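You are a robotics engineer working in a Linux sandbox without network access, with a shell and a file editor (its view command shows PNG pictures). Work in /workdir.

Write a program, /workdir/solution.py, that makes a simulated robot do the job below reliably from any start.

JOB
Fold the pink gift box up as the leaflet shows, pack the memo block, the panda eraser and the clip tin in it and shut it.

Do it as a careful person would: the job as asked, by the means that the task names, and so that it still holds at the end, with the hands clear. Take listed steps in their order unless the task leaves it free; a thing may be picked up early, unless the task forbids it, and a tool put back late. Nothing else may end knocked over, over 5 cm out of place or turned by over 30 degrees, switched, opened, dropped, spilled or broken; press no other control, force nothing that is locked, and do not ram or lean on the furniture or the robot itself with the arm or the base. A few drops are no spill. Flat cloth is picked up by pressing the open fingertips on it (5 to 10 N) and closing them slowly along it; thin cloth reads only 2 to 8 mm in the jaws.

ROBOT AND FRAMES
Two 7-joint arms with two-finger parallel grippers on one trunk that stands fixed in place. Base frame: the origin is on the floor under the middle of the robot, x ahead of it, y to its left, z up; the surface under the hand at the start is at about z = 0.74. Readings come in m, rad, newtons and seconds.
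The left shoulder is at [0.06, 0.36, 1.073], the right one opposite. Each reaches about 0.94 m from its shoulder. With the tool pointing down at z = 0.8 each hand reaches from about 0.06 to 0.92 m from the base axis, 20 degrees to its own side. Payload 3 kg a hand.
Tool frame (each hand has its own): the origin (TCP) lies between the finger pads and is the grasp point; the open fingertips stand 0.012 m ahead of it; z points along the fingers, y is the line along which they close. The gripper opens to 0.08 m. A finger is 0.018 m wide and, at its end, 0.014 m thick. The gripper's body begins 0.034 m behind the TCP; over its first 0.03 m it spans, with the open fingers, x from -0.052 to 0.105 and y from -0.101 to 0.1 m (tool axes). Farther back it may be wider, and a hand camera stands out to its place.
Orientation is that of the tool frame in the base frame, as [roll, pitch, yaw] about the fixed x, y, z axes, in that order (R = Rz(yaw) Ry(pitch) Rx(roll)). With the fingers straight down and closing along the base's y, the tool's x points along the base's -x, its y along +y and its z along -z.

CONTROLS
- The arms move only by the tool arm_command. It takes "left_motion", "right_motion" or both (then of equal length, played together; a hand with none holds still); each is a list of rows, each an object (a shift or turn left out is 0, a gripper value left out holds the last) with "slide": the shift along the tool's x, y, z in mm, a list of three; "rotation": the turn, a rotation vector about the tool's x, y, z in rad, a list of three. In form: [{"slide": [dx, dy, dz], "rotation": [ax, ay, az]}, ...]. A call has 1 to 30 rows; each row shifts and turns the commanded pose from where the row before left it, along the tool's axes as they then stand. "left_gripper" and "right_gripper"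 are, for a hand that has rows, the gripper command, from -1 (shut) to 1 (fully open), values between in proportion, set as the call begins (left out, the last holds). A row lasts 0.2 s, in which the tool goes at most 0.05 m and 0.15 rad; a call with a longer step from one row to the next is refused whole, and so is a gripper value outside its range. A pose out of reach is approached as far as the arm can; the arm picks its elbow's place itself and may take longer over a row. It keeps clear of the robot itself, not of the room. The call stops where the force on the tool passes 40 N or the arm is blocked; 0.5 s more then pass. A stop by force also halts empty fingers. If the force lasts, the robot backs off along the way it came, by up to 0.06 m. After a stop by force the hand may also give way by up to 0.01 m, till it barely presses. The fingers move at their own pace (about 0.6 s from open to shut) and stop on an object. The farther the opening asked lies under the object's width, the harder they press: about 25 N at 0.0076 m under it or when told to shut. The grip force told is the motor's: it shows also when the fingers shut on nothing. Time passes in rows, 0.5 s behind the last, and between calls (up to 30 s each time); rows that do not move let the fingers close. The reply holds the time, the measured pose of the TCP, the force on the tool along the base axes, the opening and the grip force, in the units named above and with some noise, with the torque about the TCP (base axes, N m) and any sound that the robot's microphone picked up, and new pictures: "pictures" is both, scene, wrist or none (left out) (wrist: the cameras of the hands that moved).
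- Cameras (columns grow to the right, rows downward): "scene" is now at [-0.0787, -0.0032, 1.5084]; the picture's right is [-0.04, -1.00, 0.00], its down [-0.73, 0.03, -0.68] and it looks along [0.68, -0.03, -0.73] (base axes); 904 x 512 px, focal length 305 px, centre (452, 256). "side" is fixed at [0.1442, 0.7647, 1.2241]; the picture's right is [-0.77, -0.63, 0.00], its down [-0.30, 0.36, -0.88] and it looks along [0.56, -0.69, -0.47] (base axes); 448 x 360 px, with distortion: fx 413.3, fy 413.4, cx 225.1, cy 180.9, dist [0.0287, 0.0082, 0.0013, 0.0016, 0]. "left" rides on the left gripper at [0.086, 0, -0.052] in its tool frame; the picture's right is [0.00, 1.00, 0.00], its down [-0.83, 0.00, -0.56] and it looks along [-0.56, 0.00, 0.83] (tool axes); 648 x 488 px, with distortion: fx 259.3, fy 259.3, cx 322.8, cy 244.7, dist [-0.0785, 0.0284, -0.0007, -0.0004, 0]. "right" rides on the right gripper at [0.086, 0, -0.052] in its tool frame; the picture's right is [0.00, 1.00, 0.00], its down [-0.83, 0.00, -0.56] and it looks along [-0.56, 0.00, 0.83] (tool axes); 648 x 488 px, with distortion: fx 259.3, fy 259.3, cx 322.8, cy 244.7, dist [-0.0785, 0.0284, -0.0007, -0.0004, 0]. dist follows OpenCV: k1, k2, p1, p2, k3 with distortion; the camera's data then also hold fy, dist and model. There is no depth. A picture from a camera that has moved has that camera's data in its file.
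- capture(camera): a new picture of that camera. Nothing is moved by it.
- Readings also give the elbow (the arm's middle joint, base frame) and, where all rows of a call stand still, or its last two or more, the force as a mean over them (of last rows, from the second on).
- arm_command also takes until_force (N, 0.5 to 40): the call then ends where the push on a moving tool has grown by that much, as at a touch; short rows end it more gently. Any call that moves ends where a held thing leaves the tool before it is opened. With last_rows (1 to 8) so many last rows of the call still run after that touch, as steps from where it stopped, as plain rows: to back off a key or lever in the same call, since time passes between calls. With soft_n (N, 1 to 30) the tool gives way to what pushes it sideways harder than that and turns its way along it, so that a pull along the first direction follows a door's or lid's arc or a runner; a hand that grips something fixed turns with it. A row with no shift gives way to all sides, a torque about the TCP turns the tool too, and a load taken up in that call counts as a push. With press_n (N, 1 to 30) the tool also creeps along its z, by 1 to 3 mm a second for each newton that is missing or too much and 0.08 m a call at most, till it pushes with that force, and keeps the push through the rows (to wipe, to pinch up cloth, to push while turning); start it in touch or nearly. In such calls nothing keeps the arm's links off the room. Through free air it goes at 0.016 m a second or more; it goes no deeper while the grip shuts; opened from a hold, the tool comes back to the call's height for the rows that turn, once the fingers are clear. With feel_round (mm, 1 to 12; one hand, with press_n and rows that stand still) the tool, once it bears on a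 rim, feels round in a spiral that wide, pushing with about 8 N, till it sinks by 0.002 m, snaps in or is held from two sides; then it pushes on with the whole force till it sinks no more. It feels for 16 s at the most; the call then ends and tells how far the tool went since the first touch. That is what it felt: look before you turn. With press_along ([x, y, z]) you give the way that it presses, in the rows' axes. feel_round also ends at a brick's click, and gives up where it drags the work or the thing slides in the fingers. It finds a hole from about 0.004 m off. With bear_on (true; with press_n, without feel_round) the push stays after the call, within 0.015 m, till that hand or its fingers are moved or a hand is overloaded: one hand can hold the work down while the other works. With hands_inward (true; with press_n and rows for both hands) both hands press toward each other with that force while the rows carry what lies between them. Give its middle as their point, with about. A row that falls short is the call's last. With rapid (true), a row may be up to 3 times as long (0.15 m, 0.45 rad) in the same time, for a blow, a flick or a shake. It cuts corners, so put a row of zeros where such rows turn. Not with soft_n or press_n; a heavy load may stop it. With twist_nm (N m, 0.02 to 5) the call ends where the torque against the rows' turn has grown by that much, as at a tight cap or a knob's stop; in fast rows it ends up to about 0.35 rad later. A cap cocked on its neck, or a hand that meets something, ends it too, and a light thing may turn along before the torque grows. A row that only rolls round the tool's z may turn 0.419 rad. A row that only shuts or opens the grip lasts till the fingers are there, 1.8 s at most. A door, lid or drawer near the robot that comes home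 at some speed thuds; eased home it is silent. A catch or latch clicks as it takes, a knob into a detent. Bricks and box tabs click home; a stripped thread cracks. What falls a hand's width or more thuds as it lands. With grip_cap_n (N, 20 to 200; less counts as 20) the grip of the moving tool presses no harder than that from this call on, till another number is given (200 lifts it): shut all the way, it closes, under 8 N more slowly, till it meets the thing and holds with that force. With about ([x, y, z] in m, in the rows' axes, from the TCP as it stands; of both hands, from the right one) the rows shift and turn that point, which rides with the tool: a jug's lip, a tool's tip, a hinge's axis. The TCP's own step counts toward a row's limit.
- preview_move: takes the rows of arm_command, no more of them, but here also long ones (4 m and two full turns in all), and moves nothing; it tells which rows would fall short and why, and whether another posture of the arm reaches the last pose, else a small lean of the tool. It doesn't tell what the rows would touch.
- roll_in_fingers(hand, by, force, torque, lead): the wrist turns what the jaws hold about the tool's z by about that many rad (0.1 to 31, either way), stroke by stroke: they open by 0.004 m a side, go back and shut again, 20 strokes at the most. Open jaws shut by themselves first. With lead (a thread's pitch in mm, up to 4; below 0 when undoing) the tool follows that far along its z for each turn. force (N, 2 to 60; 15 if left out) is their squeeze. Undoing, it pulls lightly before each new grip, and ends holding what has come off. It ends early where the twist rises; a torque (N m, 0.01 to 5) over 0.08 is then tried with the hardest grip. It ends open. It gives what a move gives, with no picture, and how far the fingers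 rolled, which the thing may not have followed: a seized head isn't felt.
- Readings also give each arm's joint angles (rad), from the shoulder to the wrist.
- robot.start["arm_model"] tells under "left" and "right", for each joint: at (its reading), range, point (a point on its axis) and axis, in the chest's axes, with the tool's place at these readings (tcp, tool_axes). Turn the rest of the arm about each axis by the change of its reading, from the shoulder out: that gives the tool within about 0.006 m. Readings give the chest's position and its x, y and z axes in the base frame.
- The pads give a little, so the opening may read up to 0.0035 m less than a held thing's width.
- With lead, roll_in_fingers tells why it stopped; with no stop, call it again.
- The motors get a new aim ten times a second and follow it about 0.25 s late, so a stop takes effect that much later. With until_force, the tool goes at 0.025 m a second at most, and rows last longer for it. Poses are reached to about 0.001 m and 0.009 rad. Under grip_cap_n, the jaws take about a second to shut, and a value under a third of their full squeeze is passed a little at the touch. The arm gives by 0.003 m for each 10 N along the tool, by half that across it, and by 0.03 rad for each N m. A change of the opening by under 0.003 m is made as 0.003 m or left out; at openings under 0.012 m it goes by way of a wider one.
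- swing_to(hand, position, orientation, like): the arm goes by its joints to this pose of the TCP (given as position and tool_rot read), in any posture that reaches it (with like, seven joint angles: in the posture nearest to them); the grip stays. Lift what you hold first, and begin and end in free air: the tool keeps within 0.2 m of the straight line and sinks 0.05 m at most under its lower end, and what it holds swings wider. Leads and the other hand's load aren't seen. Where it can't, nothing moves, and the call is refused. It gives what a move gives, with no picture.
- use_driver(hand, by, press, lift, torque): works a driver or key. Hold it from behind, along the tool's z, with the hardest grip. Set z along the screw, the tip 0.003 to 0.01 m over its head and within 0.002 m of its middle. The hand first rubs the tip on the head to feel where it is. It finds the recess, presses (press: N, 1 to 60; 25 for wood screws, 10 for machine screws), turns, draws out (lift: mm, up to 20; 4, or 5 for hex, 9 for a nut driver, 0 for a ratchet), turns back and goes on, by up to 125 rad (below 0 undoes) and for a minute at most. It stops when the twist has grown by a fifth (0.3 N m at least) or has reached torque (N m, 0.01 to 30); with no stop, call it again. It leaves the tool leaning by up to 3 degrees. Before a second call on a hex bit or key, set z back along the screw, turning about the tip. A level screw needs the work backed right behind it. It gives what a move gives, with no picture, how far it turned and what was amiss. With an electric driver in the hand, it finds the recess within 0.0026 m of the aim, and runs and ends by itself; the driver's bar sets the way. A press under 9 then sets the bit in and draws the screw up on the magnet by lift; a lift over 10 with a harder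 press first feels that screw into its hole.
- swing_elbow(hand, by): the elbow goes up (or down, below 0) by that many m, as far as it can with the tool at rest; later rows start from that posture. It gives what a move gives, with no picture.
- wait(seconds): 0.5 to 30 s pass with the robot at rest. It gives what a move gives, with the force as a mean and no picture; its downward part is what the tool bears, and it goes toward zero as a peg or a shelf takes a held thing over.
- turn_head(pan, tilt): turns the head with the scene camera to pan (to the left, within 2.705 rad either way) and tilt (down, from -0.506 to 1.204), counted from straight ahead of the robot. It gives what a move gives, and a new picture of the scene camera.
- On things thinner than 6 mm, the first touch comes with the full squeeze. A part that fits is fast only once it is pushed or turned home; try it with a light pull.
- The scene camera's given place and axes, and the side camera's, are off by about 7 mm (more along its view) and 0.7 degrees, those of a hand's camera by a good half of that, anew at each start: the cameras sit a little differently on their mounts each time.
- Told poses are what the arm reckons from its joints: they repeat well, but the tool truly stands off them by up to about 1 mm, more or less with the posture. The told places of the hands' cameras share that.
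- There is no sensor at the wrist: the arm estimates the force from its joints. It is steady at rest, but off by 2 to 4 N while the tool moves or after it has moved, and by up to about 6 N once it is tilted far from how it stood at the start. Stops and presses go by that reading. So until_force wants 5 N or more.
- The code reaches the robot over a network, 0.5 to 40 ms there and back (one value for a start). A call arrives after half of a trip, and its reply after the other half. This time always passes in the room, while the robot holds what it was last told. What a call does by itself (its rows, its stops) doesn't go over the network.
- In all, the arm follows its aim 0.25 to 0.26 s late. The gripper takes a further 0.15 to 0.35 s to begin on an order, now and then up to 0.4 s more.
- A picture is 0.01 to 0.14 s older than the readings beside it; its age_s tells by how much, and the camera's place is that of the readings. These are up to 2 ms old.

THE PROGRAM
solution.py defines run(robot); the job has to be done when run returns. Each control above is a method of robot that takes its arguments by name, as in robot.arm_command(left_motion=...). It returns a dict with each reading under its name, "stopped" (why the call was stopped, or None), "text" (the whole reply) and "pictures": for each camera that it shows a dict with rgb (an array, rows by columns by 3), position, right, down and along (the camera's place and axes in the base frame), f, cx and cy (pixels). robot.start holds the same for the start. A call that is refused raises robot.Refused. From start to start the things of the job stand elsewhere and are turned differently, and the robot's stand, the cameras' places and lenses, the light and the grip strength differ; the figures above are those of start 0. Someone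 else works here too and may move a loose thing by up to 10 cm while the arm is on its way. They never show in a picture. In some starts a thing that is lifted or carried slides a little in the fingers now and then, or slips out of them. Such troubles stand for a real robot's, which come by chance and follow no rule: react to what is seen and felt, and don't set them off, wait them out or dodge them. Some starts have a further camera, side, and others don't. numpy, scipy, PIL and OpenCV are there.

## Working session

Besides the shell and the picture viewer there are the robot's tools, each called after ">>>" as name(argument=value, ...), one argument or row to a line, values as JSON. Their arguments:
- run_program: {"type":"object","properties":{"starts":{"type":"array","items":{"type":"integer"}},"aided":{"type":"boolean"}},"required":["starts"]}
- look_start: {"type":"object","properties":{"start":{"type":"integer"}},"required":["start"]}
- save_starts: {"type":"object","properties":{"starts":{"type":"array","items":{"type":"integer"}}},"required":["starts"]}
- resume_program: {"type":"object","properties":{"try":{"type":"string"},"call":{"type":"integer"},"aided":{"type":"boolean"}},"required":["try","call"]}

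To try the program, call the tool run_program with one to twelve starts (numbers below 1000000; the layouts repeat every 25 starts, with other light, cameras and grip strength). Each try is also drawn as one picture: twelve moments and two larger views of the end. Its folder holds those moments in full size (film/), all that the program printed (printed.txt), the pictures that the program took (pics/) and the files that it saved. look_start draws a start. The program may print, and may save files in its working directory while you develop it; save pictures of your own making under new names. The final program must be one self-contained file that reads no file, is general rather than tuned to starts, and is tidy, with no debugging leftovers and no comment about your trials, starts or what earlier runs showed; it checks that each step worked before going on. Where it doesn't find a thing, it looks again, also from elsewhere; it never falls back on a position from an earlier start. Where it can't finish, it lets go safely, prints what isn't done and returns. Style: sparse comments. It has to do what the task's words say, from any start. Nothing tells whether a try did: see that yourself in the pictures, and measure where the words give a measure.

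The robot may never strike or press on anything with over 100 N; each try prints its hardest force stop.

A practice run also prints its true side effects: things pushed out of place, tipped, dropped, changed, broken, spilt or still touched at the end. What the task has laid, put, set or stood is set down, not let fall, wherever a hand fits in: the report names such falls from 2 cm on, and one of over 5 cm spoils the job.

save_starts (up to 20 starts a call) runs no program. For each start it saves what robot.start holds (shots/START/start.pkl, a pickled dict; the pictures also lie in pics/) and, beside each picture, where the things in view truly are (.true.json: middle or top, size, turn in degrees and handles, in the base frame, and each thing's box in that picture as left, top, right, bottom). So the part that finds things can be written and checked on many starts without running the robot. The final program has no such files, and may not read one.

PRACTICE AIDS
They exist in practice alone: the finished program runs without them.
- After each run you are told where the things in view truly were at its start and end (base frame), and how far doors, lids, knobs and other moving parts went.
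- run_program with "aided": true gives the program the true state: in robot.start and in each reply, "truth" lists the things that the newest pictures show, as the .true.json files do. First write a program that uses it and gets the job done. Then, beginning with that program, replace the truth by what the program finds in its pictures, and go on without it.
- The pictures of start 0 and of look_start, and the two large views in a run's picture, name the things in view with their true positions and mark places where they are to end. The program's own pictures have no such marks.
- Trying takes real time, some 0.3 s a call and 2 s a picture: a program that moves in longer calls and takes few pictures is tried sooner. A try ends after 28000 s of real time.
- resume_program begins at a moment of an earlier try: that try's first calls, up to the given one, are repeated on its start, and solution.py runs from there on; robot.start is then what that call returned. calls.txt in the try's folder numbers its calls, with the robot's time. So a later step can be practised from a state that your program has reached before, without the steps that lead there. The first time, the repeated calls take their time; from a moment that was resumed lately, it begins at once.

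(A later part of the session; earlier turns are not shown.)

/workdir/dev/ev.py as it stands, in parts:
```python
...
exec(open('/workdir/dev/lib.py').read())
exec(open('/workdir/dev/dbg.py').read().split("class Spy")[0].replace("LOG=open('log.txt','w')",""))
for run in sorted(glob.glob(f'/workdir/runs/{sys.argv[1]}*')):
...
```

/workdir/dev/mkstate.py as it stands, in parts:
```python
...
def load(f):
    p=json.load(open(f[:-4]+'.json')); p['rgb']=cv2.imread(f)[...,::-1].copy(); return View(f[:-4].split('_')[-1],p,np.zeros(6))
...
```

```bash
cd /workdir/runs/081_start45021/pics; for f in 350_right 447_left 459_right 470_right 480_right 490_right; do python3 -c "
import json,sys
d=json.load(open('$f.json'))
print('$f',{k:d[k] for k in ('position','right','along')})"; done
python3 -c "
from PIL import Image
fs=['447_left','459_right','470_right','490_right']
im=Image.new('RGB',(1296,976))
for i,f in enumerate(fs): im.paste(Image.open(f+'.png').convert('RGB'),((i%2)*648,(i//2)*488))
im.save('/tmp/f45021.png')"; cd /workdir; cat dev/job1.py dev/main.py; sed -n 1,200p dev/core.py
```

```text
350_right {'position': [0.5724, -0.076, 0.9918], 'right': [-1.0, -0.0007, -0.0], 'along': [-0.0003, 0.5626, -0.8267]}
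447_left {'position': [0.5747, 0.5058, 0.9938], 'right': [1.0, 0.0098, 0.0024], 'along': [0.0076, -0.5629, -0.8265]}
459_right {'position': [0.5762, 0.2029, 0.964], 'right': [-0.9999, 0.0133, 0.0101], 'along': [0.0041, 0.7835, -0.6215]}
470_right {'position': [0.577, 0.1969, 0.9655], 'right': [-0.9991, 0.0363, 0.019], 'along': [0.0159, 0.7718, -0.6357]}
480_right {'position': [0.5779, 0.1908, 0.9687], 'right': [-0.9976, 0.063, 0.0287], 'along': [0.029, 0.7566, -0.6533]}
490_right {'position': [0.5789, 0.1854, 0.9702], 'right': [-0.9953, 0.0886, 0.0378], 'along': [0.0409, 0.7445, -0.6664]}


class Job(Packer):
    """The steps. Near panels are pried from the table or from over its edge, never from right at the edge.

    For far panels the box is kept near that edge, so that the hand stays off the leaflet behind."""

    def prepare(self):
        self.find_tray(self.find_blank())
        self.calibrate()
        self.find_edge()
        x = self.edge + 95 if self.edge >= 450 else max(NEAREST, self.edge + 185)
        self.goal = Frame(x, max(180, self.tray_reach() + 230), TABLE, 0)
        self.lay_out()

    def fold_sides(self):
        ranges = {side: (0, 99) for side in SIDES.values()}
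        goals = {-1: self.goal, 1: Frame(min(self.goal.origin[0], self.edge + 125), self.goal.origin[1], TABLE, 0)}

        def hold(s, on_base):
            if goals[s].distance(self.goal) > 1:
                self.goal = goals[s]
                self.fetch()
            if on_base:
                self.secure("right", vec(10, -66, CARD), rx(18) @ RIGHT)
            else:
                self.secure("right", vec(10, -160, CARD), rx(5) @ RIGHT, ranges)

        def act(attempt):
            for s in (-1, 1):
                if self.angle(SIDES[s]) < 12:
                    hold(s, self.angle("far") < 40)
                    self.pry("left", SIDES[s], vec(s * SIDE, 55, 0), s * U, WALL, LEFT)
                    self.angles[SIDES[s]] = 21
            for s in (1, -1):
                if self.angle(SIDES[s]) < 80:
                    hold(s, False)
                    if self.least(ranges) < 12:
                        return
                    self.bend("left", vec(s * SIDE, 0, 0), s * U, WALL, rx(-8) @ LEFT, 158, 6)
                    self.angles[SIDES[s]] = 86

        def stand():
            self.look("left", ranges)
            return self.least(ranges) >= 80

        self.persist(act, stand, "the side walls don't stand", tries=8)

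    def fold_ears(self, end):
        hand, axes = ("left", LEFT) if end > 0 else ("right", rx(12) @ RIGHT)
        ears = {f"{side} {ENDS[end]} ear": s for s, side in SIDES.items()}
        x = max(NEAREST, self.edge + 45)
        self.goal = Frame(x, max(180, self.tray_reach() + 222), TABLE, -np.clip((x - 560) / 6, 0, 6))

        def act(attempt):
            self.shift()
            if end > 0:
                self.secure("right", vec(10, -160, CARD), RIGHT)
            else:
                self.secure("left", vec(10, 170, CARD), LEFT)
            for ear, s in ears.items():
                if self.angle(ear) < 70:
                    self.tuck_ear(hand, s, end, axes)
                    self.angles[ear] = 91

        def stay_in():
            self.look(hand, {ear: (-12, 108) for ear in ears})
            return self.least(ears) >= 70

        self.persist(act, stay_in, "the ears don't stay in")

    def raise_front(self):
        def act(attempt):
            if self.angle("front") < 16:
                self.secure("left", vec(0, 45, CARD), rx(-12) @ ALONG, pose=(vec(0, -150, 200), RIGHT), opening=0)
                self.pry("right", "front", vec(0, -END, 0), -V, FRONT, ALONG, 52)
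                self.angles["front"] = 22
            self.secure("left", vec(10, 190, CARD), LEFT, {"front": (0, 60)}, newtons=15)
            if self.angle("front") >= 16:
                self.bend("right", vec(0, -END, 0), -V, FRONT, ALONG, 92, 2)
                self.angles.update(front=48, top=4, inner=1)

        def is_up():
            self.look("right", {"front": (0, 75), "top": (0, 60)})
            return self.angle("front") > 38

        self.persist(act, is_up, "the front wall doesn't come up", tries=7)

    def roll_front(self):
        rolled, *sprung = [dict(front=front, top=top, inner=inner)
                           for front, top, inner in ((89, 83, 97), (51, 56, 30), (47, 1, 1), (15, 1, 1))]

        def clicked():
            return any("click" in sound for sound in self.arms.sounds)

        def act(attempt):
            if self.angle("front") < 36:
                self.raise_front()
            if attempt:
                self.secure("left", vec(10, 190, CARD), LEFT, pose=HIGH_UP, newtons=15)
            self.arms.sounds.clear()
            try:
                self.roll_in((0, -2, 1, -3)[attempt % 4])
                for tilt in (15, 20, 25):
                    if not clicked():
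                        self.pinch_front(tilt)
            finally:
                self.arms.grip("right", max(34, self.arms.opening("right") + 8))
            self.go("right", self.above("right", 110), step=15)

        def locked():
            if clicked():
                self.look("right", {"front": (30, 96)}, guesses=[rolled])
                if self.angle("front") > 80:
                    return True
            self.look("right", pose=HIGH_UP, guesses=[rolled, *sprung])
            return clicked() and self.least(rolled) > 70

        self.persist(act, locked, "the tabs aren't in their slots", tries=6)

    def hold_front(self, pose=OVER_ALL):
        self.secure("right", vec(0, -86, WALL + 4), rx(35) @ RIGHT, pose=pose, newtons=18, opening=60)

    def hold_lid(self, far=False):
        y = max(80, self.tray_reach() + 110)
        furthest = min(600, SHOULDER[0] + np.sqrt(840 ** 2 - (y + 175 - SHOULDER[1]) ** 2))
        x = np.clip(furthest, self.edge + 45, self.edge + 100) if self.edge >= 445 else max(NEAREST, self.edge + 155)
        self.goal = Frame(min(x, self.edge + 155) if far else x, y, TABLE, 0)
        self.shift()
        point = vec(np.clip(furthest - self.goal.origin[0], -25, 0), 165, CARD)
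        self.secure("right", point, rx(18) @ RIGHT, pose=OVER_LID, newtons=26, opening=30)

    def look_at_lid(self):
        self.look("left", {"back": (0, 72), "lid": (0, 45), "flap": (0, 75)}, OVER_ALL)
        return self.angle("back") + self.angle("lid") / 2

    def fold_back(self):
        """The flap is lifted first as a handle. It gets its fold once the wall has been upright."""
        hinge = vec(0, END + WALL + LID, 0)

        def act(attempt):
            if self.angle("flap") < 27 and self.angle("back") < 12:
                self.hold_lid()
                if self.angle("flap") < 12:
                    self.pry("left", "flap", hinge + 50 * U, V, FLAP, ALONG)
                self.bend("left", hinge, V, FLAP, LEFT, 70 + 5 * attempt, 2)
                self.angles["flap"] = 36
                self.look("left", {"flap": (0, 75)}, OVER_LID)
            if self.angle("flap") >= 27 or self.angle("back") >= 12:
                self.shift()
                self.hold_front()
                self.swing_back((98, 19, 4), (42, 98, 2))
                self.angles.update(back=32, lid=4, flap=54)

        self.persist(act, lambda: self.look_at_lid() > 25, "the back wall stays flat", tries=6)

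    def fold_wings(self):
        """The sprung lid is laid back on the table, where it can be held down, and stood up again afterwards."""
        wings = {f"{side} wing": s for s, side in SIDES.items()}
        axes = rx(-17) @ LEFT

        def act(attempt):
            if self.angle("back") + self.angle("lid") / 2 > 15:
                self.hold_front()
                self.swing_back((0, 70, 3))
                self.angles.update(back=4, lid=0)
                if self.look_at_lid() > 15:
                    return
            for wing, s in wings.items():
                if self.angle(wing) < 86:
                    self.hold_lid(far=s > 0)
                    if self.angle(wing) < 12:
                        self.pry("left", wing, vec(s * LID_SIDE, 260, 0), s * U, WING, axes)
                    self.bend("left", vec(s * LID_SIDE, 260, 0), s * U, WING, axes, 154 + 3 * attempt, 5)
                    self.angles[wing] = 88

        def stay_up():
            self.look("left", {name: (0, 99) for name in (*wings, "flap")}, OVER_LID)
            return self.least(wings) >= 86

        self.persist(act, stay_up, "the lid's wings don't stay up", tries=8)
        self.goal = Frame(max(self.goal.origin[0], self.edge + 102), self.goal.origin[1], TABLE, 0)
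        self.fold_back()

    def shut(self):
        self.goal = Frame(self.goal.origin[0], max(self.goal.origin[1], self.tray_reach() + 140), TABLE, 0)
        guesses = [dict(back=back, lid=lid, flap=flap)
                   for back, lid, flap in ((88, 93, 86), (52, 51, 44), (76, 51, 44), (45, 10, 55))]

        def act(attempt):
            self.shift()
            if self.angle("lid") > 38:
                self.hold_front(BESIDE)
                self.open_lid()
                self.angles.update(back=6, lid=30)
                self.look_at_lid()
            self.hold_front()
            self.swing_lid()
            self.box = Frame(*self.box.out(-10 * V), self.box.yaw)
            self.angles.update(back=90, lid=71)
            self.look("right", pose=AT_FRONT)
            self.tuck()

        def stays_shut():
            self.park("right", *AT_FRONT)
            self.park("left", *BESIDE)
            self.arms.wait(3)
            self.look("left", pose=BESIDE, guesses=guesses)
            return self.angle("back") + self.angle("lid") > 170

        self.persist(act, stays_shut, "the lid doesn't stay shut")

    def let_go(self):
        """Puts a load back where it was taken from, and lifts the open hands away."""
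        with contextlib.suppress(Stuck, self.robot.Refused):
            if self.source and self.holding():
                self.set_down(self.source)
        with contextlib.suppress(Stuck, self.robot.Refused):
            self.retreat()


def run(robot):
    job = Job(robot)
    steps = [
        ("laying the box out", job.prepare),
        ("the side walls", job.fold_sides),
        ("the back ears", lambda: job.fold_ears(1)),
        ("the front ears", lambda: job.fold_ears(-1)),
        ("the front wall", job.raise_front),
        ("the tabs", job.roll_front),
        ("the back wall and the flap", job.fold_back),
        ("the wings", job.fold_wings),
        ("the packing", job.pack_all),
        ("shutting the lid", job.shut),
    ]
    for done, (_, step) in enumerate(steps):
        try:
            step()
        except (Failed, Stuck, robot.Refused) as trouble:
            job.let_go()
            print(f"Stopped: {trouble}. Not done: {', '.join(name for name, _ in steps[done:])}.")
            return
    print("The box is folded, packed and shut.")
import contextlib
import copy
import re
from collections import namedtuple

import numpy as np
import cv2
from scipy.ndimage import map_coordinates
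from scipy.spatial.transform import Rotation

HANDS = ("left", "right")
UP = np.array([0.0, 0.0, 1.0])
TIP = 11.7                      # fingertips ahead of the TCP; all lengths are in mm
FINGER = (8.7, 13.5)            # a fingertip's half width and its thickness
CARD = 3.0


def vec(*parts):
    return np.array(parts, float)


def turn(axis, degrees):
    return Rotation.from_rotvec(np.radians(degrees) * np.asarray(axis, float)).as_matrix()


def rx(degrees):
    return turn((1, 0, 0), degrees)


def ry(degrees):
    return turn((0, 1, 0), degrees)


def rz(degrees):
    return turn((0, 0, 1), degrees)


def sind(degrees):
    return np.sin(np.radians(degrees))


def cosd(degrees):
    return np.cos(np.radians(degrees))


ALONG = np.diag([-1.0, 1.0, -1.0])      # fingers down, closing along y
ACROSS = {"left": rz(-90) @ ALONG, "right": rz(90) @ ALONG}     # closing along x, camera outward


class Failed(Exception):
    """The job can't go on."""


class Stuck(Exception):
    """A move ran into something or fell short."""


class Frame:
    """A place on the table and a heading."""

    def __init__(self, x, y, z, yaw):
        self.origin, self.yaw, self.axes = vec(x, y, z), yaw, rz(yaw)

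    def out(self, point):
        return self.origin + self.axes @ np.asarray(point, float)

    def into(self, point):
        return self.axes.T @ (np.asarray(point, float) - self.origin)

    def distance(self, other):
        """About how far a point of the box lies from its place in the other frame."""
        return np.linalg.norm(self.origin - other.origin) + 2 * abs(self.yaw - other.yaw)


WORLD = Frame(0, 0, 0, 0)


class Arms:
    """Moves the hands through poses given in a frame."""

    def __init__(self, robot):
        self.robot = robot
        self.reply = robot.start
        self.aim = {hand: self.pose(hand) for hand in HANDS}
        self.bearing, self.sounds = set(), []

    def pose(self, hand):
        rot = Rotation.from_euler("xyz", self.reply[hand + "_tool_rot"]).as_matrix()
        return 1000 * vec(*self.reply[hand + "_position"]), rot

    def force(self, hand):
        return vec(*self.reply[hand + "_force"])

    def opening(self, hand):
        return 1000 * self.reply[hand + "_gripper_width"]

    def note(self, reply):
        self.reply = reply
        self.sounds += re.findall(r"heard: (.*)", reply["text"])
        return reply

    def call(self, hand, rows, opening=None, **options):
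        if opening is not None:
            options[hand + "_gripper"] = float(np.clip(opening / 40 - 1, -1, 1))
            options["grip_cap_n"] = 200 if opening else 24
        reply = self.note(self.robot.arm_command(**{hand + "_motion": rows}, **options))
        if re.search("passed its limit|was blocked|leant on", reply["text"]):
            self.settle(hand)
            raise Stuck(reply["stopped"] or "an arm met something")
        return reply

    def wait(self, seconds):
        self.note(self.robot.wait(seconds=seconds))

    def swing(self, hand, control, **options):
        with contextlib.suppress(self.robot.Refused):
            self.note(control(hand=hand, **options))
            self.settle(hand)

    def path(self, hand, frame, poses, step):
        """Cuts the way through the poses into pieces that fit in a row each."""
        start, rot = self.aim[hand]
        path = []
        for point, axes in poses:
            end, goal = frame.out(point), frame.axes @ axes
            twist = Rotation.from_matrix(rot.T @ goal).as_rotvec()
            count = int(np.ceil(max(1, np.linalg.norm(end - start) / step, np.linalg.norm(twist) / 0.12)))
            path += [(start + (end - start) * s, rot @ Rotation.from_rotvec(twist * s).as_matrix())
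                     for s in np.linspace(0, 1, count + 1)[1:]]
            start, rot = end, goal
        return path

    def rows(self, hand, path):
        rows = []
        for end, goal in path:
            start, rot = self.aim[hand]
            rows.append({"slide": (rot.T @ (end - start)).tolist(),
                         "rotation": Rotation.from_matrix(rot.T @ goal).as_rotvec().tolist()})
            self.aim[hand] = end, goal
        return rows

    def move(self, hand, frame, poses, step=35, carrying=False, slack=5, **options):
        """Returns False if a touch that was asked for, or the loss of a load, ended the move."""
        self.let_up(hand)
        path = self.path(hand, frame, poses, step)
        while path:
            reply = self.call(hand, self.rows(hand, path[:30]), **options)
            why, done = reply["stopped"] or "", 30
            short = [1000 * float(metres) for metres in re.findall(r"short by ([\d.]+) m", reply["text"])]
            touched = "as much as was asked" in reply["text"]
            if why or short or touched:
                self.settle(hand)
            if "held thing" in why and not carrying:        # card that springs off the fingers
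                done = min(int(re.search(r"in row (\d+)", reply["text"]).group(1)), len(path) - 1)
            elif why or touched:
                return False
            elif max(short, default=0) > slack:
                raise Stuck("a pose is out of reach")
            path = self.path(hand, WORLD, path[done:], 49)
        return True

    def settle(self, hand):
        self.aim[hand] = self.pose(hand)

    def grip(self, hand, opening):
        self.call(hand, [{}] * 4, opening)

    def bear_on(self, hand, newtons):
        self.bearing.add(hand)
        self.call(hand, [{}] * 8, press_n=newtons, bear_on=True, press_along=(self.aim[hand][1].T @ -UP).tolist())
        self.settle(hand)

    def let_up(self, hand):
        """Ends a lasting press. Its depth is part of the robot's aim, so the aim is taken anew."""
        if hand in self.bearing:
            self.bearing.discard(hand)
            self.call(hand, [{"slide": (self.aim[hand][1].T @ UP * 25).tolist()}, {}])
            self.settle(hand)
```

View /tmp/f45021.png

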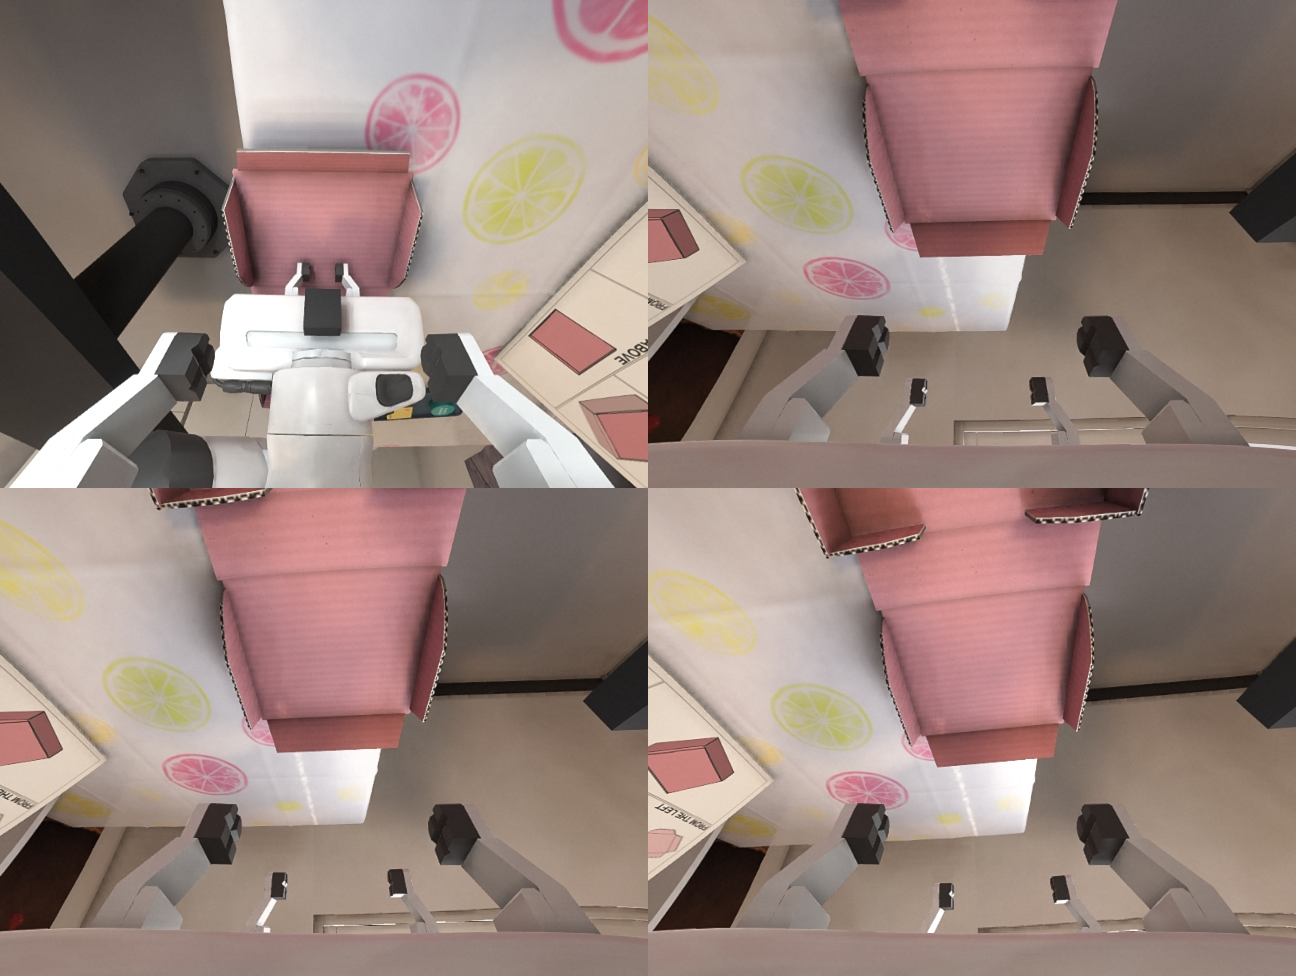

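```bash
cd /workdir; cat dev/r.sh dev/final.sh; ls dev; cat dev/dbg*.py dev/debug*.py 2>/dev/null | head -150; sed -n 370,398p runs/081_start45021/calls.txt
```

```text
#!/bin/sh
# r.sh [state from to]
cd /workdir
if [ -n "$1" ]; then sed -i "s#^RESUME=.*#RESUME=('$1',$2,$3)#" dev/p.py; else sed -i "s#^RESUME=.*#RESUME=None#" dev/p.py; fi
sh build.sh
#!/bin/sh
cd /workdir/dev; cat core.py shape.py see.py job0.py fold.py pack.py job1.py main.py > ../solution.py; cd ..; python3 -m py_compile solution.py; python3 -m pyflakes solution.py 2>/dev/null; wc -l solution.py
base0.py
base1.py
clear.py
core.py
dbg.py
ev.py
fault.py
final.sh
fold.py
job0.py
job1.py
kin.py
lg.sh
lib.py
m.py
main.py
maps.py
mkstate.py
p.py
p_full.py
p_main.py
pack.py
r.sh
see.py
shape.py
sw.py
t1.py
t10.py
t11.py
t12.py
t13.py
t14.py
t15.py
t16.py
t17.py
t18.py
t19.py
t2.py
t20.py
t21.py
t22.py
t23.py
t24.py
t25.py
t26.py
t27.py
t28.py
t29.py
t3.py
t30.py
t4.py
t5.py
t6.py
t7.py
t8.py
t9.py
v.py

np.set_printoptions(precision=1,suppress=True,linewidth=200)
import pickle, time as _t
LOG=open('log.txt','w'); JNT=open('joints.txt','w')
def log(*a): print(*a,file=LOG,flush=True)
def say(*a): print(*a); log(*a)
def tname(n):
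    n=n.replace('far ','right ').replace('near ','left ')
    return {'far':'right side','near':'left side','front':'front wall','back':'back wall','top':'wall top','inner':'inner wall','flap':'lid flap','right wing':'right lid wing','left wing':'left lid wing'}.get(n,n)
class Spy:
    def __init__(s,robot):
        s.r=robot; s.start=robot.start; s.Refused=robot.Refused; s.T={}; s.last={}; s.n=0; s.hard=0; s.seen=set(); s.job=None; s.upd(robot.start); s.time=0
    def upd(s,r):
        s.now={t['name'].replace('pink gift box ',''):t for t in r.get('truth') or []}
        s.T.update(s.now); s.time=r.get('time',s.__dict__.get('time',0))
    def changed(s,n,v):
        if abs(s.last.get(n,0)-v)<0.7: return False
        s.last[n]=v; return True
    def angles(s):
        return ' '.join(''.join(w[0] for w in n.split())+'=%.0f'%t['now'] for n,t in s.now.items() if 'now' in t and s.changed(n,t['now']))+''.join(' %s@%s t%s'%(n.split()[1],(vec(*t['centre'])*1000).astype(int),t['tilt']) for n,t in s.now.items() if n in ITEMS and s.changed(n,500*sum(t['centre'])+t['tilt']/5))
    def __getattr__(s,name):
        def call(**a):
            r=getattr(s.r,name)(**a); s.n+=1; s.upd(r)
            if 'left_joint angles' in r: print(s.n,*r['left_joint angles'],*r['right_joint angles'],file=JNT,flush=True)
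            if name!='arm_command': log(s.n,name,a.get('camera',''),s.angles(),*re.findall('heard.*',r.get('text',''))); return r
            if 'passed its limit' in r['text']:
                s.hard+=1; say('HARD at call',s.n)
                if s.hard>6: raise SystemExit('hard stops')
            extra=' '.join(l for l in r['text'].split('\n') if not l.startswith(('time','chest','head pan','stops so')) and 'joints allow' not in l and 'still pressing' not in l and 'mean force' not in l and l.split(':')[0] not in s.start)
            if 'as much as was asked' in extra: extra='TOUCH'
            elif extra in s.seen: extra=extra[:25]
            s.seen.add(extra)
            F=s.job.box; b=s.now.get('pink gift box')
            for h in HANDS:
                if h+'_motion' in a:
                    q=1000*vec(*r[h+'_position']); Q=Rotation.from_euler('xyz',r[h+'_tool_rot']).as_matrix(); p,R=s.job.arms.aim[h]; e=F.axes.T@(q-p); ea=np.degrees(Rotation.from_matrix(R.T@Q).magnitude())
                    log(s.n,h[0],F.into(q).round(1),'e%s'%e if abs(e).max()>1.5 else '','ea%.0f'%ea if ea>1.5 else '','F',(F.axes.T@vec(*r[h+'_force'])).round().astype(int),'w%.0f'%(1000*r[h+'_gripper_width'])+('/%.0fN'%r[h+'_gripper_force'] if r[h+'_gripper_force']>2 else ''),'|o%.0f'%np.linalg.norm(r[HANDS[h=='left']+'_force']),b and F.into(vec(*b['centre'])*1000).round().astype(int),b and '%.0f'%(b['yaw']-F.yaw),b and b['tilt'] or '',s.angles(),extra[:260])
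            return r
        return call
    def true_frame(s):
        K={'pink gift box':(0,0),'right side':(91.5,0),'left side':(-91.5,0),'front wall':(0,-81.6),'back wall':(0,81.6)}
        g=lambda n:abs(s.now[n]['now'])<1 if n in s.now else False
        if g('back wall'): K['lid']=(0,130.6)
        if g('back wall') and g('lid'): K['lid flap']=(0,283.6)
        if g('front wall'): K['wall top']=(0,-130.5)
        P=[(K[n],(t.get('pivot') or t['centre'])[:2]) for n,t in s.now.items() if n in K]
        if len(P)<2: return None
        a=np.array([p[0] for p in P],float); b=1000*np.array([p[1] for p in P])
        a0,b0=a.mean(0),b.mean(0); za=(a-a0)@[1,1j]; zb=(b-b0)@[1,1j]; yaw=np.degrees(np.angle((zb*za.conj()).sum()))
        return Frame(*(b0-rz(yaw)[:2,:2]@a0),740,yaw)
class DJob(Job):
    def __init__(s,robot):
        s.spy=Spy(robot); s.spy.job=s; super().__init__(s.spy); s.k=0
    def view(s,camera):
        v=super().view(camera); s.k+=1; t=s.spy.true_frame()
        pic={k:x for k,x in v.picture.items() if k!='rgb'}; pic['png']=cv2.imencode('.png',v.picture['rgb'])[1]
        pickle.dump(dict(camera=camera,pic=pic,mount=v.mount,box=(*s.box.origin,s.box.yaw),angles=s.angles,true=t and (*t.origin,t.yaw),truth=s.spy.now,call=s.spy.n,stage=getattr(s,'stage',''),mounts=s.mounts),open('v%03d.pkl'%s.k,'wb'))
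        return v
    def fit(s,view,angles,loose):
        f=super().fit(view,angles,loose); loose=loose or [n for n in ('back','lid') if n in angles]; t=s.spy.true_frame()
        log('FIT v%d'%s.k,view.camera,'good' if f.good else 'BAD',f.matched,'%.2f'%f.share,'at',f.box.origin[:2],'%.1f'%f.box.yaw,'doubt',f.doubt[:3],t and 'err %s %.1f'%(t.into(f.box.origin)[:2],f.box.yaw-t.yaw),' '.join('%s=%.0f(%s)'%(n,f.angles[n],s.spy.now.get(tname(n),{}).get('now')) for n in loose))
        return f
    def sight(s,view,name,around,span):
        p=super().sight(view,name,around,span); t=s.spy.now.get(name)
        log('ITEM v%d'%s.k,name,p and p.origin[:2],t and 'true %s z%.0f tilt %s'%(vec(*t['centre'][:2])*1000,t['centre'][2]*1000,t['tilt']),p and t and 'dyaw %.0f'%((p.yaw-t['yaw']+45)%90-45)); return p
    def calibrate(s):
        super().calibrate(); t=s.spy.true_frame()
        log('CAL',s.mounts['left'].round(2).tolist(),s.mounts['right'].round(2).tolist(),t and 'err %s %.1f'%(t.into(s.box.origin)[:2],s.box.yaw-t.yaw))
    def do(s,name,*a):
        s.stage=name; log('STAGE',name,a,'call',s.spy.n,'t=%.0f'%s.spy.time); getattr(s,name)(*a); log('DONE',name,'edge',s.edge,'goal',s.goal.origin[:2],'tray',s.tray_reach())
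        pickle.dump(dict(box=(*s.box.origin,s.box.yaw),angles=s.angles,mounts=s.mounts,edge=s.edge,tray=s.tray and (*s.tray.origin,s.tray.yaw),goal=s.goal and (*s.goal.origin,s.goal.yaw),bearing=s.arms.bearing,items={k:(*p.origin,p.yaw) for k,p in s.items.items()}),open('state%03d.pkl'%s.spy.n,'wb'))
    drop=None
    def set_down(s,spot):
        if not s.drop: return super().set_down(spot)
        f,x,y,yaw,h=s.drop; s.drop=None; F=getattr(s,f) if f in('box','tray') else s.items[f]
        yaw=(F.yaw+yaw+50)%180-50; P=Frame(*F.out((x,y,0))[:2],TABLE,yaw)
        s.go('right',s.over(P,s.CARRY),s.over(P,h),step=20,carrying=True); s.arms.grip('right',70); s.arms.wait(1); s.go('right',s.above('right',s.CARRY)); s.view('left'); return False
    def trial(s,name,*drop):
        s.drop=drop; n=s.spy.n; s.pack(name); say('TRIAL',name,drop,'calls',n,s.spy.n,'tray',s.spy.T.get('blue present tray',{}).get('centre'),s.spy.T.get('blue present tray',{}).get('yaw'))
    def nudge(s,name,place,**k): n=s.spy.n; r=super().nudge(name,place,**k); say('NUDGE',name,place.origin[:2],k,r,'call',n); return r
    def grasp_on(s,name,place,*a):
        g=super().grasp_on(name,place,*a); log('GRASP yaw %.0f room %.1f'%(g.yaw,s.finger_room(name,g,*a)),'tray',s.tray.origin[:2],s.tray.yaw); return g
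    def retreat(s):
        import sys
        say('RETREAT',repr(sys.exc_info()[1])[:90],'call',s.spy.n); super().retreat()
    def restore(s,path):
        d=pickle.load(open(path,'rb')); s.box=Frame(*d['box']); s.angles=d['angles']; s.mounts=d['mounts']; s.edge=d['edge']; s.tray=Frame(*d['tray']); s.goal=Frame(*d['goal'])
        s.arms.bearing=set(d['bearing']); s.items={k:Frame(*p) for k,p in d['items'].items()}; s.spy.n=int(path[-7:-4])
370 748.1 s arm_command
371 753.6 s wait
372 754.9 s arm_command
373 758.2 s arm_command
374 759.2 s wait
375 759.2 s capture
376 765.8 s arm_command
377 767.1 s arm_command
378 770.6 s arm_command
379 771.4 s arm_command
380 772.1 s arm_command
381 774.0 s arm_command
382 776.0 s arm_command
383 776.7 s arm_command
384 778.0 s arm_command
385 779.4 s arm_command
386 780.7 s arm_command
387 782.2 s wait
388 783.5 s arm_command
389 785.4 s arm_command
390 788.0 s arm_command
391 790.3 s arm_command
392 795.8 s wait
393 797.1 s arm_command
394 799.6 s arm_command
395 800.6 s wait
396 800.7 s capture
397 804.2 s arm_command
398 805.2 s arm_command
```

```bash
cd /workdir; cat build.sh dev/p.py dev/mkstate.py; ls runs/*/state*.pkl | tail -3; python3 - <<'E'
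import pickle,glob
f=sorted(glob.glob('/workdir/runs/07*/state3*.pkl'))[-1]
print(f,pickle.load(open(f,'rb')))
E
```

```text
cd /workdir; cat dev/core.py dev/shape.py dev/see.py dev/job0.py dev/fold.py dev/pack.py dev/job1.py dev/dbg.py dev/p.py > solution.py; python3 -m py_compile solution.py

STAGES=[('prepare',),('fold_sides',),('fold_ears',1),('fold_ears',-1),('raise_front',),('roll_front',),('fold_back',),('fold_wings',),('pack_all',),('shut',),('pack','clip tin'),('pack','panda eraser')]
T,E,M='clip tin','panda eraser','memo block'
STAGES+=[('trial',T,'tray',106,31,0,40),('trial',T,'tray',0,53,0,83),('trial',T,'box',-61,-45,0,70),('trial',T,'box',-20,-86,0,83),('trial',T,'box',-30,-68,0,83)] #12-16

STAGES+=[('trial',E,'box',10,-84,90,83),('trial',E,'box',10,-72,70,83),('trial',E,'box',10,-82,0,83),('trial',E,T,0,18,0,83),('trial',M,'box',-30,-84,0,83),('trial',M,'box',-30,-73,20,83),('trial',M,'tray',-20,50,30,83),('trial',T,'box',-30,-78,0,83)] #17-24
STAGES+=[('trial',E,'tray',0,28,90,83),('trial',E,'tray',-10,-48,100,83),('trial',M,'box',-30,-84,0,83),('trial',M,'box',-30,-73,20,83),('trial',M,'tray',20,50,30,83),('trial',T,'box',-30,-78,0,83),('trial',T,'tray',104,29,0,40),('trial',T,'box',-5,-36,0,83)] #25-32
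STAGES+=[('pack',E),('trial',T,'box',-30,-78,0,83),('trial',T,'box',-35,-77,10,83),('trial',T,'box',-35,-79.5,0,83)] #33-36
RESUME=('072_start300009/state426.pkl',33,37)
def run(robot):
    j=DJob(robot); todo=STAGES[:10]
    if RESUME: j.restore('/workdir/runs/'+RESUME[0]); todo=STAGES[RESUME[1]:RESUME[2]]
    try:
        for s in todo: j.do(*s)
        say('all done t=%.0f'%j.spy.time)
    except (Failed,Stuck) as e: say('FAILED in',j.stage,e,'call',j.spy.n)
# mkstate.py run call x y yaw edge trayx trayy trayyaw
import sys,glob,json,pickle,numpy as np,cv2
sys.path.insert(0,'/workdir/old'); from final_072 import *
run,call=sys.argv[1],int(sys.argv[2]); x,y,yaw,edge,tx,ty,tyaw=map(float,sys.argv[3:])
def load(f):
    p=json.load(open(f[:-4]+'.json')); p['rgb']=cv2.imread(f)[...,::-1].copy(); return View(f[:-4].split('_')[-1],p,np.zeros(6))
F=sorted(f for f in glob.glob(f'/workdir/runs/{run}/pics/*.png') if '/000_' not in f)[1:7]
views=[load(f) for f in F]; box=search_box(views[:1],Frame(600,100,TABLE,0),{},300,60)[1]
for c in (1,3,6):
    fit=Fit(views[:c],box,{},calibrate=HANDS,reaches=(14,10,6,4,3)); box=fit.box
print(fit.share,box.origin,box.yaw,fit.mounts)
angles={'far':89,'near':89,'front':89.5,'top':80,'inner':99,'back':34,'lid':9,'flap':51,'far wing':89,'near wing':89,**{f'{s} {e} ear':90 for s in('far','near') for e in('back','front')}}
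pickle.dump(dict(box=(x,y,740,yaw),angles=angles,mounts={'scene':np.zeros(6),**fit.mounts},edge=edge,tray=(tx,ty,740,tyaw),goal=(x,y,740,0),bearing=set(),items={}),open(f'/workdir/runs/{run}/state{call:03d}.pkl','wb'))
runs/079_start300009/state492.pkl
runs/079_start300009/state565.pkl
runs/079_start300009/state610.pklTraceback (most recent call last):
  File "<stdin>", line 2, in <module>
IndexError: list index out of range
```

```bash
cd /workdir; python3 dev/mkstate.py 081_start45021 396 577 137 0.5 497 749 -65 6
python3 - <<'E'
import pickle
f='/workdir/runs/081_start45021/state396.pkl'
d=pickle.load(open(f,'rb'))
d['angles'].update(back=3,lid=3,flap=49); d['bearing']={'right'}; d['goal']=(599,137,740,0)
pickle.dump(d,open(f,'wb')); print(d)
E
cp dev/dbg.py /tmp/dbg.keep
python3 - <<'E'
s=open('/workdir/dev/dbg.py').read()
s=s.replace("            if 'passed its limit' in r['text']:\n","            print(s.n,r['text'],file=TXT,flush=True)\n            if 'passed its limit' in r['text']:\n",1).replace("JNT=open('joints.txt','w')","JNT=open('joints.txt','w'); TXT=open('texts.txt','w')")
open('/workdir/dev/dbg.py','w').write(s)
E
grep -n "^def run" -A8 dev/p.py >/dev/null
python3 - <<'E'
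s=open('/workdir/dev/p.py').read()
if "('shift',)" not in s:
    s=s.replace("RESUME=","STAGES+=[('shift',)] #37\nRESUME=",1)
open('/workdir/dev/p.py','w').write(s)
E
sh dev/r.sh 081_start45021/state396.pkl 37 38; tail -12 solution.py | cut -c1-150
```

```text
0.8877476155539251 [709.27590965 208.9326506  740.        ] -12.973790458118012 {'left': array([ 2.53203757, -2.82570479,  7.54987015, -0.33251612, -0.05636292,
       -0.04180954]), 'right': array([-2.69972349,  2.44334953, -4.49163308, -0.03708788, -0.88892801,
        0.10856393])}
{'box': (577.0, 137.0, 740, 0.5), 'angles': {'far': 89, 'near': 89, 'front': 89.5, 'top': 80, 'inner': 99, 'back': 3, 'lid': 3, 'flap': 49, 'far wing': 89, 'near wing': 89, 'far back ear': 90, 'far front ear': 90, 'near back ear': 90, 'near front ear': 90}, 'mounts': {'scene': array([0., 0., 0., 0., 0., 0.]), 'left': array([ 2.53203757, -2.82570479,  7.54987015, -0.33251612, -0.05636292,
       -0.04180954]), 'right': array([-2.69972349,  2.44334953, -4.49163308, -0.03708788, -0.88892801,
        0.10856393])}, 'edge': 497.0, 'tray': (749.0, -65.0, 740, 6.0), 'goal': (599, 137, 740, 0), 'bearing': {'right'}, 'items': {}}
STAGES+=[('trial',E,'box',10,-84,90,83),('trial',E,'box',10,-72,70,83),('trial',E,'box',10,-82,0,83),('trial',E,T,0,18,0,83),('trial',M,'box',-30,-84,
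STAGES+=[('trial',E,'tray',0,28,90,83),('trial',E,'tray',-10,-48,100,83),('trial',M,'box',-30,-84,0,83),('trial',M,'box',-30,-73,20,83),('trial',M,'tr
STAGES+=[('pack',E),('trial',T,'box',-30,-78,0,83),('trial',T,'box',-35,-77,10,83),('trial',T,'box',-35,-79.5,0,83)] #33-36
STAGES+=[('shift',)] #37
RESUME=('081_start45021/state396.pkl',37,38)
def run(robot):
    j=DJob(robot); todo=STAGES[:10]
    if RESUME: j.restore('/workdir/runs/'+RESUME[0]); todo=STAGES[RESUME[1]:RESUME[2]]
    try:
        for s in todo: j.do(*s)
        say('all done t=%.0f'%j.spy.time)
    except (Failed,Stuck) as e: say('FAILED in',j.stage,e,'call',j.spy.n)
```

>>> resume_program(
  try="081_start45021",
  call=396,
  aided=true,
)

```text
start 45021: the program ran to its end; ended at 820 s after 10 calls; force stops 1, the hardest at 40 N; side effects: none; picture: runs/082_start45021/film.png
truly, at the start (base frame, m): pink gift box middle [0.71, 0.21, 0.741], turned -13.0 degrees; memo block middle [0.741, -0.066, 0.753], turned 99.0 degrees; pink gift box inside top [0.71, 0.212, 0.743], turned -13.0 degrees; panda eraser middle [0.662, -0.074, 0.752], turned 90.0 degrees; clip tin middle [0.829, -0.057, 0.753], turned 96.0 degrees; pink gift box left side middle [0.596, 0.236, 0.741], turned to 0.0 degrees (shut 90.0, open 0.0); pink gift box left back ear middle [0.62, 0.339, 0.741], turned to 0.0 degrees (shut 90.0, open 0.0); pink gift box left front ear middle [0.573, 0.131, 0.741], turned to -0.0 degrees (shut 90.0, open 0.0); pink gift box back wall middle [0.733, 0.314, 0.741], turned to -0.0 degrees (shut 90.0, open 0.0); pink gift box left lid wing middle [0.653, 0.439, 0.741], turned to 0.0 degrees (shut 90.0, open 0.0); pink gift box front wall middle [0.686,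 0.106, 0.741], turned to -0.0 degrees (shut 90.0, open 0.0); pink gift box wall top middle [0.68, 0.079, 0.741], turned to -0.0 degrees (shut 90.0, open 0.0); pink gift box lid middle [0.755, 0.412, 0.741], turned to 0.0 degrees (shut 90.0, open 0.0); pink gift box inner wall middle [0.674, 0.052, 0.741], turned to 0.0 degrees (shut 90.0, open 0.0); blue present tray middle [0.749, -0.065, 0.746], turned 6.0 degrees; pink gift box right side middle [0.823, 0.184, 0.741], turned to 0.0 degrees (shut 90.0, open 0.0)
truly, at the end (base frame, m): pink gift box middle [0.599, 0.138, 0.741], turned 0.0 degrees; memo block middle [0.741, -0.066, 0.753], turned 99.0 degrees; pink gift box inside top [0.599, 0.139, 0.743], turned 0.0 degrees; panda eraser middle [0.662, -0.074, 0.752], turned 90.0 degrees; clip tin middle [0.829, -0.057, 0.753], turned 96.0 degrees; pink gift box wall top middle [0.599, 0.059, 0.791], turned to 81.1 degrees (shut 90.0, open 0.0); pink gift box lid flap middle [0.599, 0.432, 0.778], turned to 49.2 degrees (shut 90.0, open 0.0); pink gift box front wall middle [0.599, 0.056, 0.766], turned to 89.5 degrees (shut 90.0, open 0.0); pink gift box inner wall middle [0.599, 0.063, 0.767], turned to 98.0 degrees (shut 90.0, open 0.0); pink gift box left front ear middle [0.536, 0.059, 0.767], turned to 89.6 degrees (shut 90.0, open 0.0); pink gift box right front ear middle [0.662, 0.059, 0.767], turned to 89.6 degrees (shut 90.0, open 0.0); pink gift box left lid wing middle [0.511, 0.345, 0.772], turned to 87.7 degrees (shut 90.0, open 0.0); pink gift box lid middle [0.599, 0.344, 0.753], turned to 3.2 degrees (shut 90.0, open 0.0); pink gift box right lid wing middle [0.687, 0.345, 0.772], turned to 88.2 degrees (shut 90.0, open 0.0); pink gift box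 left side middle [0.507, 0.138, 0.766], turned to 88.8 degrees (shut 90.0, open 0.0); pink gift box right side middle [0.691, 0.138, 0.766], turned to 88.8 degrees (shut 90.0, open 0.0)
truly, parts that move: pink gift box left side turns from 90 (shut) to 0 (open) degrees: 0 at the start, -0.1 to 146.7 on the way, 88.8 at the end; pink gift box left back ear turns from 90 (shut) to 0 (open) degrees: 0 at the start, -24.5 to 157.1 on the way, 90.9 at the end; pink gift box left front ear turns from 90 (shut) to 0 (open) degrees: -0 at the start, -24.2 to 157.3 on the way, 89.6 at the end; pink gift box back wall turns from 90 (shut) to 0 (open) degrees: -0 at the start, -5.8 to 35.5 on the way, 3.1 at the end; pink gift box left lid wing turns from 90 (shut) to 0 (open) degrees: 0 at the start, -2.2 to 151 on the way, 87.7 at the end; pink gift box front wall turns from 90 (shut) to 0 (open) degrees: -0 at the start, -0.9 to 91.8 on the way, 89.5 at the end; pink gift box wall top turns from 90 (shut) to 0 (open) degrees: -0 at the start, -0.4 to 98.4 on the way, 81.1 at the end; pink gift box lid turns from 90 (shut) to 0 (open) degrees: 0 at the start, -0.2 to 19.2 on the way, 3.2 at the end
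all done t=820
```

```bash
cd /workdir/runs/082_start45021; cat log.txt | cut -c1-330; tail -12 calls.txt; cat joints.txt; head -60 texts.txt | cut -c1-300
```

```text
STAGE shift () call 396 t=0
397 l [  0.5 279.7 200.5]   F [0 1 0] w80 |o26 [1 2 8] -0 4 l=1 bw=3 rlw=88 llw=88 rbe=91 lbe=91 lf=49 rs=89 ls=89 iw=98 wt=81 block@[741 -66 753] t0 eraser@[662 -74 752] t0 tin@[829 -57 753] t0 
398 r [ -1.7 163.4  21.3] e[-4.7 -3.8  4.4]  F [ 1  1 -1] w30 |o1 [0 0 3] -0 1 l=3 
399 r [ -0.5 -77.8  76.3] e[-0.5  0.4  1.6]  F [ 1  1 -1] w36 |o1 [0 0 1] -0  fw=90 lfe=90 rfe=90 
400 r [ -0.8 -78.2  40. ]   F [ 2  0 -1] w36 |o1 [0 0 1] -0   
401 r [ -0.8 -78.3  40.1]   F [ 2  0 -1] w9/28N |o1 [0 0 2] -0  iw=99 
402 r [ -1.3 -78.1  40.3]   F [ 0  0 -1] w9/28N |o1 [0 0 2] 0   
403 r [ -1.3 -78.1  40.3]   F [ 1  0 -1] w36 |o1 [0 1 1] 0  iw=98 
404 r [  -0.6 -119.8  201.5]   F [ 1  2 -1] w80 |o1 [0 1 1] 0   
405 wait  
406 capture right 
FIT v1 right good 104 0.93 at [598.5 138.8] -0.3 doubt [0.5 0.2 0.2] err [-0.7  0.9] -0.3 back=3(None) lid=3(3.2)
DONE shift edge 497.0 goal [599. 137.] tray 8.782656263229612
all done t=820
395 800.6 s wait
396 800.7 s capture
397 801.8 s arm_command
398 802.8 s arm_command
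399 807.1 s arm_command
400 809.0 s arm_command
401 811.7 s arm_command
402 812.6 s arm_command
403 814.4 s arm_command
404 818.9 s arm_command
405 819.9 s wait
406 819.9 s capture
397 -0.276 0.101 0.166 2.316 -0.026 0.724 -1.653 0.803 1.524 0.257 0.463 -0.04 0.915 -0.761
398 -0.276 0.101 0.166 2.316 -0.024 0.726 -1.653 0.784 1.384 0.227 0.707 -0.007 0.826 -0.768
399 -0.276 0.099 0.166 2.318 -0.024 0.724 -1.653 0.855 0.709 -0.192 1.737 0.188 0.716 0.559
400 -0.276 0.099 0.166 2.318 -0.024 0.724 -1.653 0.843 0.78 -0.176 1.717 0.199 0.663 0.553
401 -0.276 0.099 0.166 2.318 -0.024 0.724 -1.653 0.843 0.78 -0.175 1.717 0.201 0.661 0.552
402 -0.276 0.099 0.166 2.318 -0.024 0.724 -1.653 0.819 0.822 -0.176 1.637 0.199 0.702 0.545
403 -0.276 0.099 0.166 2.318 -0.024 0.724 -1.653 0.819 0.822 -0.176 1.637 0.199 0.702 0.545
404 -0.276 0.099 0.166 2.318 -0.024 0.724 -1.653 0.588 0.466 0.024 1.765 -0.014 0.911 -0.951
405 -0.276 0.099 0.166 2.318 -0.024 0.724 -1.653 0.59 0.466 0.024 1.765 -0.014 0.911 -0.949
397 time: 801.8
left_position: [0.5751, 0.4167, 0.9405]
left_tool_rot: [3.14, 0.0, 1.579]
left_force: [0.0, 1.1, -0.2]
left_wrist_torque: [0.06, -0.18, 0.06]
left_gripper_width: 0.08
left_gripper_force: 0.0
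left_joint angles: [-0.276, 0.101, 0.166, 2.316, -0.026, 0.724, -1.653]
left_elbow: [0.1722, 0.3781, 1.3789]
right_position: [0.5786, 0.3041, 0.7569]
right_tool_rot: [-3.135, 0.328, -1.576]
right_force: [-0.5, 2.4, 25.6]
right_still pressing with: 26
right_wrist_torque: [-0.25, -0.19, -0.23]
right_gripper_width: 0.0294
right_gripper_force: 0.0
right_joint angles: [0.803, 1.524, 0.257, 0.463, -0.04, 0.915, -0.761]
right_elbow: [0.2672, -0.1159, 1.0079]
left joints allow a turn about the tool's z of: [1.92, -3.665]
chest position: [-0.0005, -0.0001, 1.0732]
chest axes: [[1.0, 0.0, 0.0005], [0.0, 1.0, 0.0002], [-0.0005, -0.0002, 1.0]]
head pan, tilt: [0.379, 0.677]
stops so far: 1, the hardest at 40 N
398 time: 802.8
left_position: [0.5755, 0.4169, 0.9401]
left_tool_rot: [3.14, 0.0, 1.579]
left_force: [-0.3, 0.4, 0.5]
left_wrist_torque: [0.15, -0.12, -0.03]
left_gripper_width: 0.08
left_gripper_force: 0.0
left_joint angles: [-0.276, 0.101, 0.166, 2.316, -0.024, 0.726, -1.653]
left_elbow: [0.1722, 0.3781, 1.3789]
right_position: [0.5739, 0.3004, 0.7613]
right_tool_rot: [-3.14, 0.316, -1.569]
right_force: [1.2, 1.0, -1.3]
right_wrist_torque: [0.05, -0.07, -0.11]
right_gripper_width: 0.0298
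right_gripper_force: 0.0
right_joint angles: [0.784, 1.384, 0.227, 0.707, -0.007, 0.826, -0.768]
right_elbow: [0.278, -0.1171, 1.0529]
right joints allow a turn about the tool's z of: [2.967, -2.967]
chest position: [-0.0, 0.0001, 1.0732]
chest axes: [[1.0, 0.0, 0.0], [0.0, 1.0, 0.0], [0.0, 0.0, 1.0]]
head pan, tilt: [0.379, 0.677]
stops so far: 1, the hardest at 40 N
399 time: 807.1
left_position: [0.5751, 0.4167, 0.9401]
left_tool_rot: [3.14, 0.0, 1.579]
left_force: [-0.5, 1.1, 0.2]
left_wrist_torque: [0.08, -0.26, 0.0]
left_gripper_width: 0.08
left_gripper_force: 0.1
left_joint angles: [-0.276, 0.099, 0.166, 2.318, -0.024, 0.724, -1.653]
left_elbow: [0.172, 0.3769, 1.379]
right_position: [0.5772, 0.0592, 0.8163]
right_tool_rot: [-3.14, 0.0, -3.133]
right_force: [1.1, 0.6, -0.7]
right_wrist_torque: [0.09, 0.14, -0.11]
right_gripper_width: 0.0358
right_gripper_force: 0.0
```

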